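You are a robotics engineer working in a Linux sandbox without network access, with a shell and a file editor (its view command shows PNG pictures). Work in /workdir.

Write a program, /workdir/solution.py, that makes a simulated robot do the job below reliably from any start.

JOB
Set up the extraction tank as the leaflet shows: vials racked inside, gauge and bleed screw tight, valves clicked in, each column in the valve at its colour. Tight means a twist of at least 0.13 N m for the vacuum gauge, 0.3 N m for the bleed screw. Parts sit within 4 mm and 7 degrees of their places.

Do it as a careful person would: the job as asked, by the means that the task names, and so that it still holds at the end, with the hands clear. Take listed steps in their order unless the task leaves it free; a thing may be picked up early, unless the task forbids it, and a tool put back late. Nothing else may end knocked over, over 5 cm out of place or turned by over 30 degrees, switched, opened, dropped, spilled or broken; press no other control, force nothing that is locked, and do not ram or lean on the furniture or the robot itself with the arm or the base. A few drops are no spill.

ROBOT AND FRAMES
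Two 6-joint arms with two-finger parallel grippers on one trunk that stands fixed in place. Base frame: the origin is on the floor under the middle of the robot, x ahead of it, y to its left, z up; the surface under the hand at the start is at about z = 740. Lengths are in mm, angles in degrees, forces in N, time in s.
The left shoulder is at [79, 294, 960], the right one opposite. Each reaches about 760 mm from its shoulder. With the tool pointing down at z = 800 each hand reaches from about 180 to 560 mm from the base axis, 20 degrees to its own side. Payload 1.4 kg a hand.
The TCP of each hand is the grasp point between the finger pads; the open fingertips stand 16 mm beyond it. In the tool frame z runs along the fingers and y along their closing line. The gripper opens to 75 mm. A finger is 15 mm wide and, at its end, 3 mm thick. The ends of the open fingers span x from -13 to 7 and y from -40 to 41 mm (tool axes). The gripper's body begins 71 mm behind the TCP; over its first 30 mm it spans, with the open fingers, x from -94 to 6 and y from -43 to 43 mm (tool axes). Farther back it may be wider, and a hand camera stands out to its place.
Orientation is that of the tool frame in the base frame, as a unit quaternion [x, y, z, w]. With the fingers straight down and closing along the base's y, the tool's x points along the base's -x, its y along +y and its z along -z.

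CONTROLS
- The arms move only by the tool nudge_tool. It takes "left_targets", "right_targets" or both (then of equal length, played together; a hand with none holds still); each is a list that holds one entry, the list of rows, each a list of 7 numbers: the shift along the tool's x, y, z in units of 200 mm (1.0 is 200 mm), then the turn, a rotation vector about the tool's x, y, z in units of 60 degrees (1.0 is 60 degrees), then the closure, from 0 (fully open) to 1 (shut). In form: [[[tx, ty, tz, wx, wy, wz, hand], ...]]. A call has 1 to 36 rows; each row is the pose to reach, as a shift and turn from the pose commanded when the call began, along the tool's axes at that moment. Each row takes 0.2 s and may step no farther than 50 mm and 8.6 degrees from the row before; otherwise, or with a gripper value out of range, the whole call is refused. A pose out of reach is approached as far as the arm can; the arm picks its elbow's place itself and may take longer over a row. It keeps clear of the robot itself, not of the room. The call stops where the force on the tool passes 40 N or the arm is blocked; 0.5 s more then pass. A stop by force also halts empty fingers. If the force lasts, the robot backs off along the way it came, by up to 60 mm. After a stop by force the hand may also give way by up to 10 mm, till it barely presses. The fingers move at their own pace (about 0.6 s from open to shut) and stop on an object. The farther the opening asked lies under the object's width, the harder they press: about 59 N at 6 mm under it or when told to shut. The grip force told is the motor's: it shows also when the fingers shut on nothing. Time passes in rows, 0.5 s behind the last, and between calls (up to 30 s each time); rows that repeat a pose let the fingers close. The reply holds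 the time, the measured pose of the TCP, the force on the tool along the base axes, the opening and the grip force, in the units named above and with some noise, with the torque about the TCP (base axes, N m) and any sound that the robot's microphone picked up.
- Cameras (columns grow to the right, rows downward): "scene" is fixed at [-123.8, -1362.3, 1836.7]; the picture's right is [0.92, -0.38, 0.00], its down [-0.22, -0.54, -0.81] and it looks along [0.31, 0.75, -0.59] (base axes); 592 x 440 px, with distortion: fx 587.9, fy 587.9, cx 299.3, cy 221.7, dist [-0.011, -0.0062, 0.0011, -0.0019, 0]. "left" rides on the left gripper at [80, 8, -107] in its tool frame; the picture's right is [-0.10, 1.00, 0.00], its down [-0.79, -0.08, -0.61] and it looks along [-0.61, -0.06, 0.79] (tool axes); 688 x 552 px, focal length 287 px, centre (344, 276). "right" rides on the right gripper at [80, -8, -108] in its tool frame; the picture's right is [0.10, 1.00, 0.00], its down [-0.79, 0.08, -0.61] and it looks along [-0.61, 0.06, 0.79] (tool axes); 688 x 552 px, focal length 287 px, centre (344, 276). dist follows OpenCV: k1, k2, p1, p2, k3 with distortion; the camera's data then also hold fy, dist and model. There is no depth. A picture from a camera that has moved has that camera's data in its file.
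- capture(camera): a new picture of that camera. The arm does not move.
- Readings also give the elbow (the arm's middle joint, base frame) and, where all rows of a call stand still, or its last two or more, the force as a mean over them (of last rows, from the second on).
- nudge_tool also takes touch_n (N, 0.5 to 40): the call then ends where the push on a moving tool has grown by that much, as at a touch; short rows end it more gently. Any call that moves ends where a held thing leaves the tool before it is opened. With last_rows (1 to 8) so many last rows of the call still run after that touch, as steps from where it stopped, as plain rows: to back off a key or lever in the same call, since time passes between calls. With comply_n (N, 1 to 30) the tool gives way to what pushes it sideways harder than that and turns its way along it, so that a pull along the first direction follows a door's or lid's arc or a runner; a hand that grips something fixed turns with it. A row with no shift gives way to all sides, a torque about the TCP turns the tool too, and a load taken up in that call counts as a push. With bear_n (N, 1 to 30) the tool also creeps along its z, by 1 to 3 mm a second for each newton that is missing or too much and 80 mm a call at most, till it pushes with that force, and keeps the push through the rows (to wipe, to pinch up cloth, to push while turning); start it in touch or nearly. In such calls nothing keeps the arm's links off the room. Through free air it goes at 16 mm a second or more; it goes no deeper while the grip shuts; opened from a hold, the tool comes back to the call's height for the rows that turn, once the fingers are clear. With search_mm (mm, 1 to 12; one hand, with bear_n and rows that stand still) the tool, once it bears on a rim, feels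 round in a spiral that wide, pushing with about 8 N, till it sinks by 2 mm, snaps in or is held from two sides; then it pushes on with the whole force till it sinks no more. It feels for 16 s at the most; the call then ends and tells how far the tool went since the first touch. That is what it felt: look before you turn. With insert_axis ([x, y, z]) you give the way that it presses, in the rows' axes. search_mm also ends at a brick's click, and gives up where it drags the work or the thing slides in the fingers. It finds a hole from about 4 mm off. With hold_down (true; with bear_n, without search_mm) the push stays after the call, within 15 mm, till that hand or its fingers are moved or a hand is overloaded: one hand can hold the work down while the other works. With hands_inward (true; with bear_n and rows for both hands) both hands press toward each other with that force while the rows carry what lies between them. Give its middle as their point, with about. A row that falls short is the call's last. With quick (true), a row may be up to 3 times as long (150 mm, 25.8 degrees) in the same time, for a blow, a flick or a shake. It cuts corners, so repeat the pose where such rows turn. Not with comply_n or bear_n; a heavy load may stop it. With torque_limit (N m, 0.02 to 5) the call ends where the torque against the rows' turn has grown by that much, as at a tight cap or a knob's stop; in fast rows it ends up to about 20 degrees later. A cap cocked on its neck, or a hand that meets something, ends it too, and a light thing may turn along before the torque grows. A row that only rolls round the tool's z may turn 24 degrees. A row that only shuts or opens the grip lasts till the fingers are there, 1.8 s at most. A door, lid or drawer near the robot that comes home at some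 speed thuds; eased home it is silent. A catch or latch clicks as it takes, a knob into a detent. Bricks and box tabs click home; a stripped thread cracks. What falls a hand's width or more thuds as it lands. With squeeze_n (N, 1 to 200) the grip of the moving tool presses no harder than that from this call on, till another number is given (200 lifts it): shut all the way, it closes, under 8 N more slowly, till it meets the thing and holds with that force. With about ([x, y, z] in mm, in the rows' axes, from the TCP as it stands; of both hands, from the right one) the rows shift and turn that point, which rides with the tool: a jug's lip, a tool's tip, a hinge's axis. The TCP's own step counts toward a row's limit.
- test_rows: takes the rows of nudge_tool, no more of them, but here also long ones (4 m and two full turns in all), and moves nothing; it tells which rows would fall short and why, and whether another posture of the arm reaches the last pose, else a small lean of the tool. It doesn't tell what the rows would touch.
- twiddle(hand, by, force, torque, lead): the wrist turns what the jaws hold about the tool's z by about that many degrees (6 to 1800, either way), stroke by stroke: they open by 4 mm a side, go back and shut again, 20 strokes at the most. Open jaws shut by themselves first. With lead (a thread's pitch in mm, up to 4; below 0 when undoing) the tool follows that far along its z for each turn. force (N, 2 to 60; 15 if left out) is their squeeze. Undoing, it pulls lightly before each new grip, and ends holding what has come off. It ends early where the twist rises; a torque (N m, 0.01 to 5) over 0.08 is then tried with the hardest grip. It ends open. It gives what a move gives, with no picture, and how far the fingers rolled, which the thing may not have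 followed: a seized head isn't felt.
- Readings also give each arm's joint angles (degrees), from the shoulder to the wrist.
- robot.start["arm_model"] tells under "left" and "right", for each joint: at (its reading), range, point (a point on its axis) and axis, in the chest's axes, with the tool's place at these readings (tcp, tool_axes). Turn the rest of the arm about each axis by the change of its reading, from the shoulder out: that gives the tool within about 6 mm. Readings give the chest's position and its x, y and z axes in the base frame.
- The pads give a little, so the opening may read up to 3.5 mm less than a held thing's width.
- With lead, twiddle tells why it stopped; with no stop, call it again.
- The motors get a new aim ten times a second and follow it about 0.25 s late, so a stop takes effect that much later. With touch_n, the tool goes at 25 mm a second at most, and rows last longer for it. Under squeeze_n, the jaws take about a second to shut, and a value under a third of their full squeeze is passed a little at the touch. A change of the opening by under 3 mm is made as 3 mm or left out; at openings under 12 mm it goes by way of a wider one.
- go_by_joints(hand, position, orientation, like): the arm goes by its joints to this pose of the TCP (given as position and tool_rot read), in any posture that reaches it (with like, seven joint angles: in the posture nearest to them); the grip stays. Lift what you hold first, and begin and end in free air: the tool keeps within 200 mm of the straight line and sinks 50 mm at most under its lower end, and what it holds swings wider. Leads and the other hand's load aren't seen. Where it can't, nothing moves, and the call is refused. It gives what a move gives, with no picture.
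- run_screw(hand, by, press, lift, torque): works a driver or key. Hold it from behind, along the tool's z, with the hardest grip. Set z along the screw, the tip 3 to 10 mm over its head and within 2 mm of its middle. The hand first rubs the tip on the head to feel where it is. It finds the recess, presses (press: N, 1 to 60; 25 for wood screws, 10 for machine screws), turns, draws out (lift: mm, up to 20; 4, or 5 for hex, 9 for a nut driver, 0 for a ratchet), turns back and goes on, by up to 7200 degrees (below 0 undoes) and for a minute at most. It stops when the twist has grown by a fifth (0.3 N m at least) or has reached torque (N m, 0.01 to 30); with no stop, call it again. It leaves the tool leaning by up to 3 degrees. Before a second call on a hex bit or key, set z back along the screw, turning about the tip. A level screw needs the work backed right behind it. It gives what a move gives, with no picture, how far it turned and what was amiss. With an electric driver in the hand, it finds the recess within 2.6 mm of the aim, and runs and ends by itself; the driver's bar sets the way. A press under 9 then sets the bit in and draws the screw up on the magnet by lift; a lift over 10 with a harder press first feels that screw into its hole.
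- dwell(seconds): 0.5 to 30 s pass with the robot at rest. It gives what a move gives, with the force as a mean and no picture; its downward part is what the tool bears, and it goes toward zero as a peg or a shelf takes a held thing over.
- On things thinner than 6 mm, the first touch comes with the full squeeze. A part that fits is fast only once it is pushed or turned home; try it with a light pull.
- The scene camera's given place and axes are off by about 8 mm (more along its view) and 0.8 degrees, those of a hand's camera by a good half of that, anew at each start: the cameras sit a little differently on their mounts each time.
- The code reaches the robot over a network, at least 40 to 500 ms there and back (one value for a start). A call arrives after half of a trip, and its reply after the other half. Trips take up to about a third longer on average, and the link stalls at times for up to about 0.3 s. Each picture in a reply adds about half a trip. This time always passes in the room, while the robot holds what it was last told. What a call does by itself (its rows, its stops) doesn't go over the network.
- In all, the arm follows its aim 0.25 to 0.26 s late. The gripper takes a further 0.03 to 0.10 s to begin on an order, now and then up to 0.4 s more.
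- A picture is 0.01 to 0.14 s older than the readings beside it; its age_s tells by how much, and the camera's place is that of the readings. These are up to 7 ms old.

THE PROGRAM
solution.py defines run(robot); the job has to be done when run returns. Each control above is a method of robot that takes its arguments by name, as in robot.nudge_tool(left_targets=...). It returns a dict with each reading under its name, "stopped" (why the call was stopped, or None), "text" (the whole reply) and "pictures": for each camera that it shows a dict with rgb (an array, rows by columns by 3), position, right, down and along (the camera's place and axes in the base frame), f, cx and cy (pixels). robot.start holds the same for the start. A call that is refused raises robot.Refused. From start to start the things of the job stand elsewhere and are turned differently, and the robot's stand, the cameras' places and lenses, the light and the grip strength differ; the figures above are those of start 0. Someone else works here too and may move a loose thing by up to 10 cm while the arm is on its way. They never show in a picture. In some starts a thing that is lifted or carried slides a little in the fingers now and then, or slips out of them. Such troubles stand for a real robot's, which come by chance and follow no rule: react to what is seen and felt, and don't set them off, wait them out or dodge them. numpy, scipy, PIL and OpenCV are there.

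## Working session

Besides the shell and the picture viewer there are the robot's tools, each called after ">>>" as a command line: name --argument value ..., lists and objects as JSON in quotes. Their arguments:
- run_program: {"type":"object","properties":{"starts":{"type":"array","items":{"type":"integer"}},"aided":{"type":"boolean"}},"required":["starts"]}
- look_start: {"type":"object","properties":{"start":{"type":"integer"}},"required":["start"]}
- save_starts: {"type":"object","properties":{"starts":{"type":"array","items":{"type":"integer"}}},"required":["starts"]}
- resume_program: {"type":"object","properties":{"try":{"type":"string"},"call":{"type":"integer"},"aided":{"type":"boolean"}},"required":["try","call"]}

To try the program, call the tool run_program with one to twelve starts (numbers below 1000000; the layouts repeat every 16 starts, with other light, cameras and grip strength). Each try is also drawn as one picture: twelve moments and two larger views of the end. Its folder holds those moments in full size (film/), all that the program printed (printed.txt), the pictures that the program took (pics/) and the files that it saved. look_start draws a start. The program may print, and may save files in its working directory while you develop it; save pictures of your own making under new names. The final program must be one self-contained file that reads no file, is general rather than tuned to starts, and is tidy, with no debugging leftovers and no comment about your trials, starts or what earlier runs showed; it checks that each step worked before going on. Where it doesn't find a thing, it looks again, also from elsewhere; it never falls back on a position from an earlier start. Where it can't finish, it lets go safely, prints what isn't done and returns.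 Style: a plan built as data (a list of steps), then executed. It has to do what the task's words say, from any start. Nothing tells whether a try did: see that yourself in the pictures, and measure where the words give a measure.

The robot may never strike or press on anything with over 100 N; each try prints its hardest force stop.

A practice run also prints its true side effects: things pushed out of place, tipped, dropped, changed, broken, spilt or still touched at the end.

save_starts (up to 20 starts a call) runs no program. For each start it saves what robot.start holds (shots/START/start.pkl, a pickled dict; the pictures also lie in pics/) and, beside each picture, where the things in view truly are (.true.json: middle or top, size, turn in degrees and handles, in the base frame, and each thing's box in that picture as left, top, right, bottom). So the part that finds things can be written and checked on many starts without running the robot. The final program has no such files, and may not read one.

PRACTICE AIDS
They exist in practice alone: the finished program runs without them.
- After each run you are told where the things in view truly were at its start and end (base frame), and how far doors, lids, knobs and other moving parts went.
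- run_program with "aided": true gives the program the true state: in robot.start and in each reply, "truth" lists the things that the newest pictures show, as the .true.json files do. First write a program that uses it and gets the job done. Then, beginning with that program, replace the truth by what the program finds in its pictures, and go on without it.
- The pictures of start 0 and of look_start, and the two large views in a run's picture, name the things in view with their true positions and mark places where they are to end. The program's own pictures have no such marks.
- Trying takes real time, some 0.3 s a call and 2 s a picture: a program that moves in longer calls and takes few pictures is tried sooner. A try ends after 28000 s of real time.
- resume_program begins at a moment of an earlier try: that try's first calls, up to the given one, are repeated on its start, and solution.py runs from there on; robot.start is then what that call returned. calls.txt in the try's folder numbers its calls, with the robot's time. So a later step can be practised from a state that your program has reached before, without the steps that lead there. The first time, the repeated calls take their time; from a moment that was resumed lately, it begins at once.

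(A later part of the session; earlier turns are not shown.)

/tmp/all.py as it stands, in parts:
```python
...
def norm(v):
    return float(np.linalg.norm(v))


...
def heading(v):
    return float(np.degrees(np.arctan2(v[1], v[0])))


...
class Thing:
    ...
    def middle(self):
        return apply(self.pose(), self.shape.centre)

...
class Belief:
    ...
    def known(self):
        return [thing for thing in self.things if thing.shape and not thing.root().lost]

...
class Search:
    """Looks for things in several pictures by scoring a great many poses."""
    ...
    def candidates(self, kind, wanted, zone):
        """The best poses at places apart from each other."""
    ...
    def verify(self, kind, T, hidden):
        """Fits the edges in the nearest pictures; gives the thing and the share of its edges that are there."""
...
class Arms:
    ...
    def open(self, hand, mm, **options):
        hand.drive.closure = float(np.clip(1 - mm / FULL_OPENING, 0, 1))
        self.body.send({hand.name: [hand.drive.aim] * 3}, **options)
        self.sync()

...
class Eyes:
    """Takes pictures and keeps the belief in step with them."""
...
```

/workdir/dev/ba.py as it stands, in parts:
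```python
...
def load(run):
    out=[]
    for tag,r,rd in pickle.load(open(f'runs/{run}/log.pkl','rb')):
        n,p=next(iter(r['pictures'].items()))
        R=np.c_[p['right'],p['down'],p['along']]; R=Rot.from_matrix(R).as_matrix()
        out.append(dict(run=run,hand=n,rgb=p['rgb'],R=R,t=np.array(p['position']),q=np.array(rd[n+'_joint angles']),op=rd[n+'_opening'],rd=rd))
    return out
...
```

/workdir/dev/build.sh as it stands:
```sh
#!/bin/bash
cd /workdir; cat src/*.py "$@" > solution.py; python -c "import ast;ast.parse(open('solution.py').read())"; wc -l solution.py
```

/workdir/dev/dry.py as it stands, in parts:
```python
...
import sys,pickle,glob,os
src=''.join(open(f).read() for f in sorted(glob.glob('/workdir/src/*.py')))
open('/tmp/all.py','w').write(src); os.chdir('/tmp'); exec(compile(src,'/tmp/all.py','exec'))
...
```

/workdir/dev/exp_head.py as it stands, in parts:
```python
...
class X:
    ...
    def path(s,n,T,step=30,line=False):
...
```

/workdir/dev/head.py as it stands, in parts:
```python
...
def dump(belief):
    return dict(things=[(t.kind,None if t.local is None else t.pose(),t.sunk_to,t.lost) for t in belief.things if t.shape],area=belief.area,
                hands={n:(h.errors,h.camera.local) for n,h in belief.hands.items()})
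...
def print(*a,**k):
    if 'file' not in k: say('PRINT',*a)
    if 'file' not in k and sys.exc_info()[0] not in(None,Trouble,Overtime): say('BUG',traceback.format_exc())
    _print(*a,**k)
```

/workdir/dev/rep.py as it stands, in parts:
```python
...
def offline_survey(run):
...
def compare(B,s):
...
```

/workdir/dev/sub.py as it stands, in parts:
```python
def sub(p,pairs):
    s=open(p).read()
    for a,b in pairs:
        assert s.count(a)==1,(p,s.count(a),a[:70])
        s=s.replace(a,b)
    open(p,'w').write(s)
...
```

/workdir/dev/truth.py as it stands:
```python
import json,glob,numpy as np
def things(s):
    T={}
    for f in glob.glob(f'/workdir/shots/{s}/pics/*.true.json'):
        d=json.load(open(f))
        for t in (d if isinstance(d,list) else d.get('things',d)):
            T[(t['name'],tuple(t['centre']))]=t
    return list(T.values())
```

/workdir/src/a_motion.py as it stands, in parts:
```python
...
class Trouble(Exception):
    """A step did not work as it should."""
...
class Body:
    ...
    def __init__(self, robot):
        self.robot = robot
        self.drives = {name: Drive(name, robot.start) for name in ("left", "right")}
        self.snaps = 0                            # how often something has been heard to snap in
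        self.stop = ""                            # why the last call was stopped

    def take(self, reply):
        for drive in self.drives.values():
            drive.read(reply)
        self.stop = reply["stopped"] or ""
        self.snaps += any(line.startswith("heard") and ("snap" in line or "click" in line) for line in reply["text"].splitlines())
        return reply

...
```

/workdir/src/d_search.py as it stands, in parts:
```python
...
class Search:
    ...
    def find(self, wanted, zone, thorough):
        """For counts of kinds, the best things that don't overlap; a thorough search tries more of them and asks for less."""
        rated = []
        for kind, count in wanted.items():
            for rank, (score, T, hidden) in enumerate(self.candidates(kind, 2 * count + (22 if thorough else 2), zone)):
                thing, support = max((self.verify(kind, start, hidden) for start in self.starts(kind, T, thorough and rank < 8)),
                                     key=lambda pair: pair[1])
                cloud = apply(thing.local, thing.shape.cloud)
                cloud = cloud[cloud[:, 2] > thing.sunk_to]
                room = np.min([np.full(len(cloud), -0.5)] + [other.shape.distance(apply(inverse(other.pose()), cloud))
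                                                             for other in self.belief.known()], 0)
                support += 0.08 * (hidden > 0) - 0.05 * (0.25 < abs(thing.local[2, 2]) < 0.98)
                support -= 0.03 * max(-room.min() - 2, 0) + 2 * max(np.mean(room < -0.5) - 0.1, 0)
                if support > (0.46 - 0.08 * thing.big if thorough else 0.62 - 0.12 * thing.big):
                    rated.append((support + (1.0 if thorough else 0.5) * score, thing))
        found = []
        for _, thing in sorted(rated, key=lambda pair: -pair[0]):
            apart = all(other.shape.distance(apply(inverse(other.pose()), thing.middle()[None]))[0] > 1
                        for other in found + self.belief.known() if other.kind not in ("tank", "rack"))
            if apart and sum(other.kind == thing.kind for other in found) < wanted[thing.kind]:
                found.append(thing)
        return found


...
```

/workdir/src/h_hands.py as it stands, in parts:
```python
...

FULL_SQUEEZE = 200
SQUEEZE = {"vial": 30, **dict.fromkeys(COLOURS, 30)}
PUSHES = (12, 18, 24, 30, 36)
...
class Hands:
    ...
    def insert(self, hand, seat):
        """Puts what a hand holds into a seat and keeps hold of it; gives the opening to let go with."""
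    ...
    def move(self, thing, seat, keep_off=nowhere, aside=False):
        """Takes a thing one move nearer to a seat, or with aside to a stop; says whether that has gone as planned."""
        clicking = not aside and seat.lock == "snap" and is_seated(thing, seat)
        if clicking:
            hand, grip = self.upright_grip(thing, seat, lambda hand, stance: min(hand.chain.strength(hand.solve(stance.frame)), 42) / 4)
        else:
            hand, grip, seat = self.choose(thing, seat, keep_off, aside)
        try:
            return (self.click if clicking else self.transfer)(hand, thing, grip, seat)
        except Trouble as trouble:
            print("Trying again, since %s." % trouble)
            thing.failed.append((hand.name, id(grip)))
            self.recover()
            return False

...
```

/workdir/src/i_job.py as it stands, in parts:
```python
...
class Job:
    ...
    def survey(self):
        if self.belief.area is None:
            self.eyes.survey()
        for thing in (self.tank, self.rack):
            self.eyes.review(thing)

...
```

>>> run_program --starts '[39]' --aided true

```text
start 39: the program ran to its end; ended at 122 s after 34 calls; force stops 0; side effects: none; picture: runs/017_start39/film.png
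truly, at the start (base frame, mm): vacuum tank middle [622.0, -61.0, 788.0], turned -91.0 degrees; vial rack middle [375.0, -115.0, 775.0], turned -88.0 degrees; tank lid middle [489.0, -85.0, 758.0], turned -100.0 degrees; collection vial middle [450.0, -263.0, 778.0], turned -92.0 degrees; extraction column middle [513.0, 192.0, 781.0], turned -90.0 degrees; collection vial middle [498.0, -264.0, 778.0], turned -92.0 degrees; extraction column middle [337.0, 252.0, 775.0], turned -48.0 degrees; collection vial middle [546.0, -265.0, 778.0], turned -92.0 degrees; extraction column middle [616.0, 289.0, 775.0], turned 72.0 degrees; collection vial middle [594.0, -267.0, 778.0], turned -92.0 degrees; extraction column middle [411.0, 275.0, 775.0], turned -56.0 degrees; collection vial middle [642.0, -268.0, 778.0], turned -92.0 degrees; extraction column middle [573.0, 256.0, 775.0], turned 139.0 degrees; vacuum gauge middle [466.0, -420.0, 756.0], turned -117.0 degrees; bleed screw middle [610.0, -325.0, 753.0], turned -122.0 degrees; flow valve middle [317.0, 160.0, 747.0], turned 16.0 degrees
truly, at the end (base frame, mm): vacuum tank middle [622.0, -61.0, 788.0], turned -91.0 degrees; vial rack middle [375.0, -115.0, 775.0], turned -88.0 degrees; tank lid middle [489.0, -85.0, 758.0], turned -100.0 degrees; collection vial middle [450.0, -263.0, 778.0], turned -92.0 degrees; extraction column middle [513.0, 192.0, 781.0], turned -90.0 degrees; collection vial middle [498.0, -264.0, 778.0], turned -92.0 degrees; extraction column middle [337.0, 252.0, 775.0], turned -48.0 degrees; collection vial middle [546.0, -265.0, 778.0], turned -92.0 degrees; extraction column middle [616.0, 289.0, 775.0], turned 72.0 degrees; collection vial middle [594.0, -267.0, 778.0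], turned -92.0 degrees; extraction column middle [411.0, 275.0, 775.0], turned -56.0 degrees; collection vial middle [642.0, -268.0, 778.0], turned -92.0 degrees; extraction column middle [573.0, 256.0, 775.0], turned 139.0 degrees; vacuum gauge middle [466.0, -420.0, 756.0], turned -117.0 degrees; bleed screw middle [610.0, -325.0, 753.0], turned -122.0 degrees; flow valve middle [317.0, 160.0, 747.0], turned 16.0 degrees
clock 122 pics 15 cpu 54
```

```bash
cd /workdir; cat runs/017_start39/log.txt | cut -c1-160; python - <<'EOF'
import pickle,numpy as np
np.set_printoptions(precision=0,suppress=True)
for r in ('017_start39',):
    W=pickle.load(open(f'/workdir/runs/{r}/survey.pkl','rb')); print(r,W['area'].ravel(),[T[:2,3] for k,T,_,_ in W['things'] if k=='strip'])
EOF
sed -n 40,70p dev/rep.py
```

```text
   0     0 STEP finding the parts
  26    56 FALSE [179.5 195.3 747.1]
  26    56   not shown strip [179.5 195.3 747.1] [0.07]
  33    87   not shown strip [179.5 195.3 747.1] [0.06, 0.23, 0.05]
  33    87   not shown strip [179.5 195.3 747.1] []
  33    87   PHANTOM strip [179.5 195.3 747.1]
  33    87 lost []
017_start39 [ 301. -439.  677.  303.] [array([467., 124.]), array([467., 195.])]
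    start,S=shots_of(run); body,B,arms,eyes=setup(FakeRobot(start)); V=[]; left=list(S)
    def views_of(hand,looks,origin=(0,0)):
        for _ in looks:
            if not left or left[0][0]!=hand.name: return
            n,p,r=left.pop(0); V.append(View(B,hand,p,r)); V[-1].grey=hand.grey; yield V[-1]
    eyes.doubts=[]; _r=eyes.replay
    def replay(views): eyes.last=_r(views); return eyes.last
    eyes.replay=replay; eyes.bears_out=lambda t,v:eyes.doubts.append(t) or True
    eyes.views_of=views_of; eyes.survey(); return B,eyes,V
def wire(view,B,things,s=2,gain=150):
    B.advance(view.readings); eye=view.hand.camera.pose()
    im=np.ascontiguousarray(cv2.resize(np.clip(view.image*gain,0,255).astype(np.uint8)[...,::-1],None,fx=s,fy=s,interpolation=cv2.INTER_CUBIC))
    for t in things:
        T=t.pose(); pts=t.shape.edges(apply(inverse(T),eye[:3,3]),3)[0]; px,l=view.project(eye,apply(T,pts))
        for p in px[(l[:,2]>30)&view.inside(px)]: cv2.circle(im,tuple(np.round(((p+.5)*s-.5)*16).astype(int)),10,(0,255,0),-1,cv2.LINE_AA,4)
    return np.ascontiguousarray(im[::-1,::-1])
def compare(B,s):
    TT=truth_things(s%16); C=np.array([t['centre'] for t in TT]); lid=B.things[2]
    W=[T for k,T in true_things(s) if k=='lid'][0]@inverse(lid.pose()); o=[]
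    for t in B.things[2:]:
        if t.lost: o.append(t.kind[:3]+':LOST'); continue
        c=apply(W,t.middle()); d=np.linalg.norm(C-c,axis=1).min()
        if d>4 and t.kind not in('strip','tray'): o.append('%s:%.1f'%(t.kind[:3],d) if d<15 else '%s(%d,%d,%d)'%(t.kind[:3],*c))
    return ' '.join(o)
```

```bash
cd /workdir/dev; cat > t_str2.py <<'EOF'
"t_str2.py run : the candidates for the strips in the first search of a survey"
from rep import *
run=sys.argv[1]
class Stop(Exception): pass
def grab(run):
    _f=Eyes.find; box=[]
    def find(s,things,views,zone,*a): box.append((s,views,zone)); raise Stop()
    Eyes.find=find
    try: offline_survey(run)
    except Stop: pass
    Eyes.find=_f; return box[0]
if __name__=='__main__':
  eyes,V,zone=grab(run); B=eyes.belief
  for seed in range(int(sys.argv[2])):
    S=Search(B,V); S.random=np.random.default_rng(seed)
    print('seed',seed)
    for score,T,h in S.candidates('strip',6,zone):
        t,sup=S.verify('strip',T,h)
        if sup>.4: print('  %.2f %.2f'%(score,sup),T[:2,3].round(),'->',t.middle()[:2].round(),round(heading(T[:3,0])))
EOF
export OPENBLAS_NUM_THREADS=1; python t_str2.py 017_start39 3
```

```text
seed 0
  0.35 0.60 [469. 123.] -> [468. 123.] -178
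  0.27 0.49 [468. 194.] -> [468. 196.] 0
  0.09 0.43 [517. 124.] -> [516. 123.] -178
  0.13 0.46 [421. 122.] -> [420. 123.] -178
  0.15 0.42 [420. 194.] -> [420. 195.] 0
seed 1
  0.35 0.60 [468. 126.] -> [468. 123.] 0
  0.26 0.49 [468. 194.] -> [467. 196.] 180
  0.04 0.49 [327. 124.] -> [324. 123.] 0
  0.04 0.57 [327. 197.] -> [324. 195.] -2
  0.13 0.48 [420. 126.] -> [420. 123.] 0
  0.09 0.43 [516. 126.] -> [516. 123.] 0
  0.14 0.42 [420. 194.] -> [420. 195.] 180
  0.14 0.49 [375. 124.] -> [372. 123.] 0
seed 2
  0.35 0.60 [469. 125.] -> [468. 123.] 0
  0.26 0.48 [469. 195.] -> [468. 196.] -180
  0.04 0.49 [326. 124.] -> [324. 123.] -1
  0.04 0.57 [326. 197.] -> [324. 195.] -1
  0.13 0.46 [421. 125.] -> [420. 123.] 0
  0.09 0.43 [517. 126.] -> [516. 123.] 0
  0.14 0.43 [421. 195.] -> [420. 196.] -180
  0.14 0.49 [374. 123.] -> [372. 123.] -1
```

```bash
cd /workdir/dev; cat > t_big2.py <<'EOF'
"searches the cached surveys for the big things again: score and support of the true ones and of the best false ones"
from rep import *
part=int(sys.argv[1]); out=[]
for f in sorted(glob.glob('/tmp/sv/*.pkl'))[part::2]:
    B,V=pickle.load(open(f,'rb'))
    for v in V: v.image=v.image.astype(np.float32)
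    true={k:[t.middle() for t in B.known() if t.kind==k] for k in ('strip','tray','rack','tank')}
    for t in B.known():
        if t.kind!='lid': t.lost=True
    S=Search(B,V)
    for k,P in true.items():
        for score,T,h in S.candidates(k,2*len(P)+2,within_reach):
            t,sup=S.verify(k,T,h); d=[norm(t.middle()-p) for p in P]
            out.append((f,k,int(np.argmin(d)),min(d),score,sup))
pickle.dump(out,open(f'/tmp/big{part}.pkl','wb'))
EOF
export OPENBLAS_NUM_THREADS=1; time (python t_big2.py 0 & python t_big2.py 1; wait); python - <<'EOF'
import pickle,numpy as np
R=sum((pickle.load(open(f'/tmp/big{p}.pkl','rb')) for p in (0,1)),[])
for k in ('strip','tray','rack','tank'):
    rows=[r for r in R if r[1]==k]; keys=sorted({(r[0],r[2]) for r in rows if r[3]<8})
    T=np.array([max([r[4:] for r in rows if (r[0],r[2])==key and r[3]<8],key=sum) for key in keys])
    print(k,len(keys),'true score',np.sort(T[:,0])[:4].round(2),'support',np.sort(T[:,1])[:4].round(2))
    for w in (0,.5,1,1.5):
        m=[t[1]+w*t[0]-max([r[5]+w*r[4] for r in rows if r[0]==key[0] and r[3]>=8 and (r[2]==key[1] or r[3]>150)],default=0) for key,t in zip(keys,T)]
        print('   w',w,'margins',np.sort(m)[:5].round(2))
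EOF
```

```text
strip 46 true score [0.07 0.11 0.13 0.14] support [0.46 0.52 0.53 0.54]
   w 0 margins [-0.    0.03  0.03  0.05  0.05]
   w 0.5 margins [0.04 0.09 0.11 0.12 0.12]
   w 1 margins [0.02 0.12 0.16 0.16 0.17]
   w 1.5 margins [-0.    0.14  0.2   0.2   0.23]
tray 25 true score [0.07 0.08 0.1  0.1 ] support [0.54 0.64 0.66 0.66]
   w 0 margins [-0.06  0.08  0.08  0.1   0.1 ]
   w 0.5 margins [0.02 0.13 0.13 0.14 0.16]
   w 1 margins [0.09 0.16 0.18 0.19 0.2 ]
   w 1.5 margins [0.16 0.19 0.23 0.24 0.24]
rack 25 true score [0.32 0.33 0.36 0.38] support [0.65 0.67 0.68 0.68]
   w 0 margins [0.38 0.39 0.39 0.42 0.44]
   w 0.5 margins [0.5  0.55 0.55 0.57 0.58]
   w 1 margins [0.62 0.7  0.7  0.71 0.73]
   w 1.5 margins [0.73 0.83 0.84 0.84 0.86]
tank 25 true score [0.25 0.27 0.27 0.28] support [0.63 0.73 0.73 0.73]
   w 0 margins [0.35 0.35 0.39 0.4  0.4 ]
   w 0.5 margins [0.41 0.43 0.45 0.49 0.49]
   w 1 margins [0.48 0.5  0.51 0.56 0.57]
   w 1.5 margins [0.54 0.57 0.58 0.63 0.64]
real	1m32.453s
user	2m51.791s
sys	0m3.552s
```

```bash
cd /workdir/dev; python - <<'EOF'
import pickle,numpy as np
R=sum((pickle.load(open(f'/tmp/big{p}.pkl','rb')) for p in (0,1)),[])
rows=[r for r in R if r[1]=='strip']
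for f in sorted({r[0] for r in rows}):
    for j in (0,1):
        c=[r for r in rows if r[0]==f and r[2]==j]
        if not any(r[3]<8 for r in c): print(f,j,[(round(r[3]),round(r[4],2),round(r[5],2)) for r in c if r[5]>.3])
EOF
```

```text
/tmp/sv/013_start22.pkl 1 []
/tmp/sv/013_start24.pkl 1 [(207, np.float64(0.11), np.float64(0.47)), (268, np.float64(-0.01), np.float64(0.32))]
/tmp/sv/014_start32.pkl 1 []
/tmp/sv/014_start33.pkl 0 []
```

```bash
cd /workdir; grep -l "crack" runs/01[345]_*/log.txt; cat > /tmp/p3.py <<'EOF'
import sys; sys.path.insert(0,'/workdir/dev')
from sub import *
S='/workdir/src/'
sub(S+'d_search.py',[('''                support += 0.08 * (hidden > 0) - 0.05 * (0.25 < abs(thing.local[2, 2]) < 0.98)
''','''                support += 0.08 * (hidden > 0) - 0.05 * (0.25 < abs(thing.local[2, 2]) < 0.98) + 0.5 * (score - 0.15) * thing.big
''')])
sub(S+'a_motion.py',[('''        self.stop = ""                            # why the last call was stopped
''','''        self.stop = ""                            # why the last call was stopped
        self.clock = 0.0
'''),('''        self.stop = reply["stopped"] or ""
''','''        self.stop, self.clock = reply["stopped"] or "", reply["clock"]
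''')])
sub(S+'h_hands.py',[('''        clicking = not aside and''','''        if self.body.clock > PATIENCE:
            raise Trouble("time has run out")
        clicking = not aside and'''),('''FULL_SQUEEZE = 200
''','''PATIENCE = 4000                                   # seconds after which no further move is begun
FULL_SQUEEZE = 200
''')])
EOF
python /tmp/p3.py; cd dev; export OPENBLAS_NUM_THREADS=1; (python dry.py 0:1 1:2 4:3 5:1 7:2 & python dry.py 15:1 6:2 9:3 2:1 11:2; wait) 2>&1 | grep -v "^clock" | tr '\n' ' '; cat > t_sv.py <<'EOF'
from rep import *
for run in sys.argv[1:]:
    B,eyes,V=offline_survey(run); print(run,compare(B,int(run.split('start')[1])),[t.middle()[:2].round() for t in B.known() if t.kind=='strip'],[t.kind for t in eyes.doubts],B.area.ravel().round())
EOF
(python t_sv.py 016_start35 016_start67 & python t_sv.py 016_start71 016_start39; wait)
```

```text
== 15:1 == 0:1 == 1:2 == 6:2 == 4:3 == 9:3 == 5:1 == 2:1 == 7:2 Taking another valve, since no hand can bring the valve to its place. Taking another valve, since no hand can bring the valve to its place. Taking another valve, since no hand can bring the valve to its place. Trouble with valve 5 clicked in: no hand can bring the valve to its place. Trouble with valve 5 clicked in: no hand can bring the valve to its place. Trouble with valve 5 clicked in: no hand can bring the valve to its place. FAILED valve 5 clicked in == 11:2 016_start71 val(514,120,760) val(372,40,746) val(639,189,745) val(486,155,745) gre:4.1 [array([467., 123.]), array([467., 195.])] [] [ 300. -438.  677.  303.]
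016_start39 val(514,120,760) val(372,40,746) val(639,189,745) val(485,155,745) gre:4.0 [array([468., 123.]), array([467., 195.])] [] [ 301. -437.  678.  304.]
016_start35 val(464,204,745) val(364,170,760) val(305,134,746) val(267,141,746) [array([312., 169.]), array([308., 256.])] [] [ 150. -300.  530.  330.]
016_start67 val(464,204,745) val(364,170,760) val(305,134,745) val(267,141,745) [array([309., 256.]), array([312., 169.])] [] [ 150. -298.  530.  329.]
```

```bash
cd /workdir/dev; grep -l FAILED /tmp/dry*:*.txt -c | head; for f in $(grep -l FAILED /tmp/dry{5:1,2:1,7:2}.txt); do echo $f; grep "SCATTER\|NO PLAN\|STOP\|drawn" $f | sed -E 's/  +/ /g' | cut -c1-140 | awk '!s[substr($0,1,40)]++'; done
```

```text
/tmp/dry2:1.txt
/tmp/dry3:1.txt
/tmp/dry2:1.txt
 0 0 SCATTER gauge [ 308.2 -420.4 756.3]
 0 0 SCATTER valve [389.4 63.1 745.8]
 0 0 SCATTER valve [215.1 132.9 746. ]
 0 0 SCATTER valve [163.1 168.8 746.5]
 0 0 SCATTER yellow [257.9 281.5 774.7]
 0 0 SCATTER green [368.6 385.9 774.6]
 0 0 SCATTER purple [302.6 368.9 774.6]
 0 0 plan valve [389.4 63.1 745.8] axis [-0.6 0.8 -0. ] left a-60 w14 [ 4.9 0. 26. ] cost 15.9 STOP [513. 300.1 747.2] None 7.8s
 0 0 drawn [475.3 -16.2 740.9] -> [413.9 -16.3 740.9] goal [413.9 -16.2 740. ] yaw 90.0
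 0 0 plan valve [163.1 168.8 746.5] axis [-0.3 -0.9 0. ] NO PLAN 6.1s
 0 0 plan valve [215.1 132.9 746. ] axis [ 1. 0.2 -0. ] right a90 w32 [-4.9 0.8 16.1] cost 9.3 STOP [240.9 36.1 747.2] None 6.8s
 0 0 plan yellow [257.9 281.5 774.7] axis [ 0. -0. 1.] left a-15 w15 [ 0. 0. 32.] cost 3.1 STOP [396.4 243.8 745.3] strip 2.1s
 0 0 plan valve [256.9 36. 747.2] axis [1. 0. 0.] right a90 w32 [-4.5 2. 16.1] cost 5.9 STOP [240.9 36.1 747.2] None 4.8s
 0 0 plan blue [259.3 327.5 774.8] axis [-0. -0. 1.] left a-15 w15 [ 3.1 0. 48.8] cost 3.9 STOP [396.4 243.8 745.3] strip 2.7s
 0 0 plan purple [302.6 368.9 774.6] axis [-0. 0. 1.] left a-15 w15 [ 0. 0. 32.] cost 3.4 STOP [396.4 243.8 745.3] strip 2.2s
 0 0 plan valve [459.5 166.8 745.2] axis [ 0.4 -0.9 -0. ] left a135 w14 [-4.6 0. 23.7] cost 16.8 STOP [292.9 88.2 747.2] None 7.8s
```

```bash
cd /workdir; rm -rf src_v18; cp -r src src_v18; dev/build.sh dev/head.py
```

```text
2984 solution.py
```

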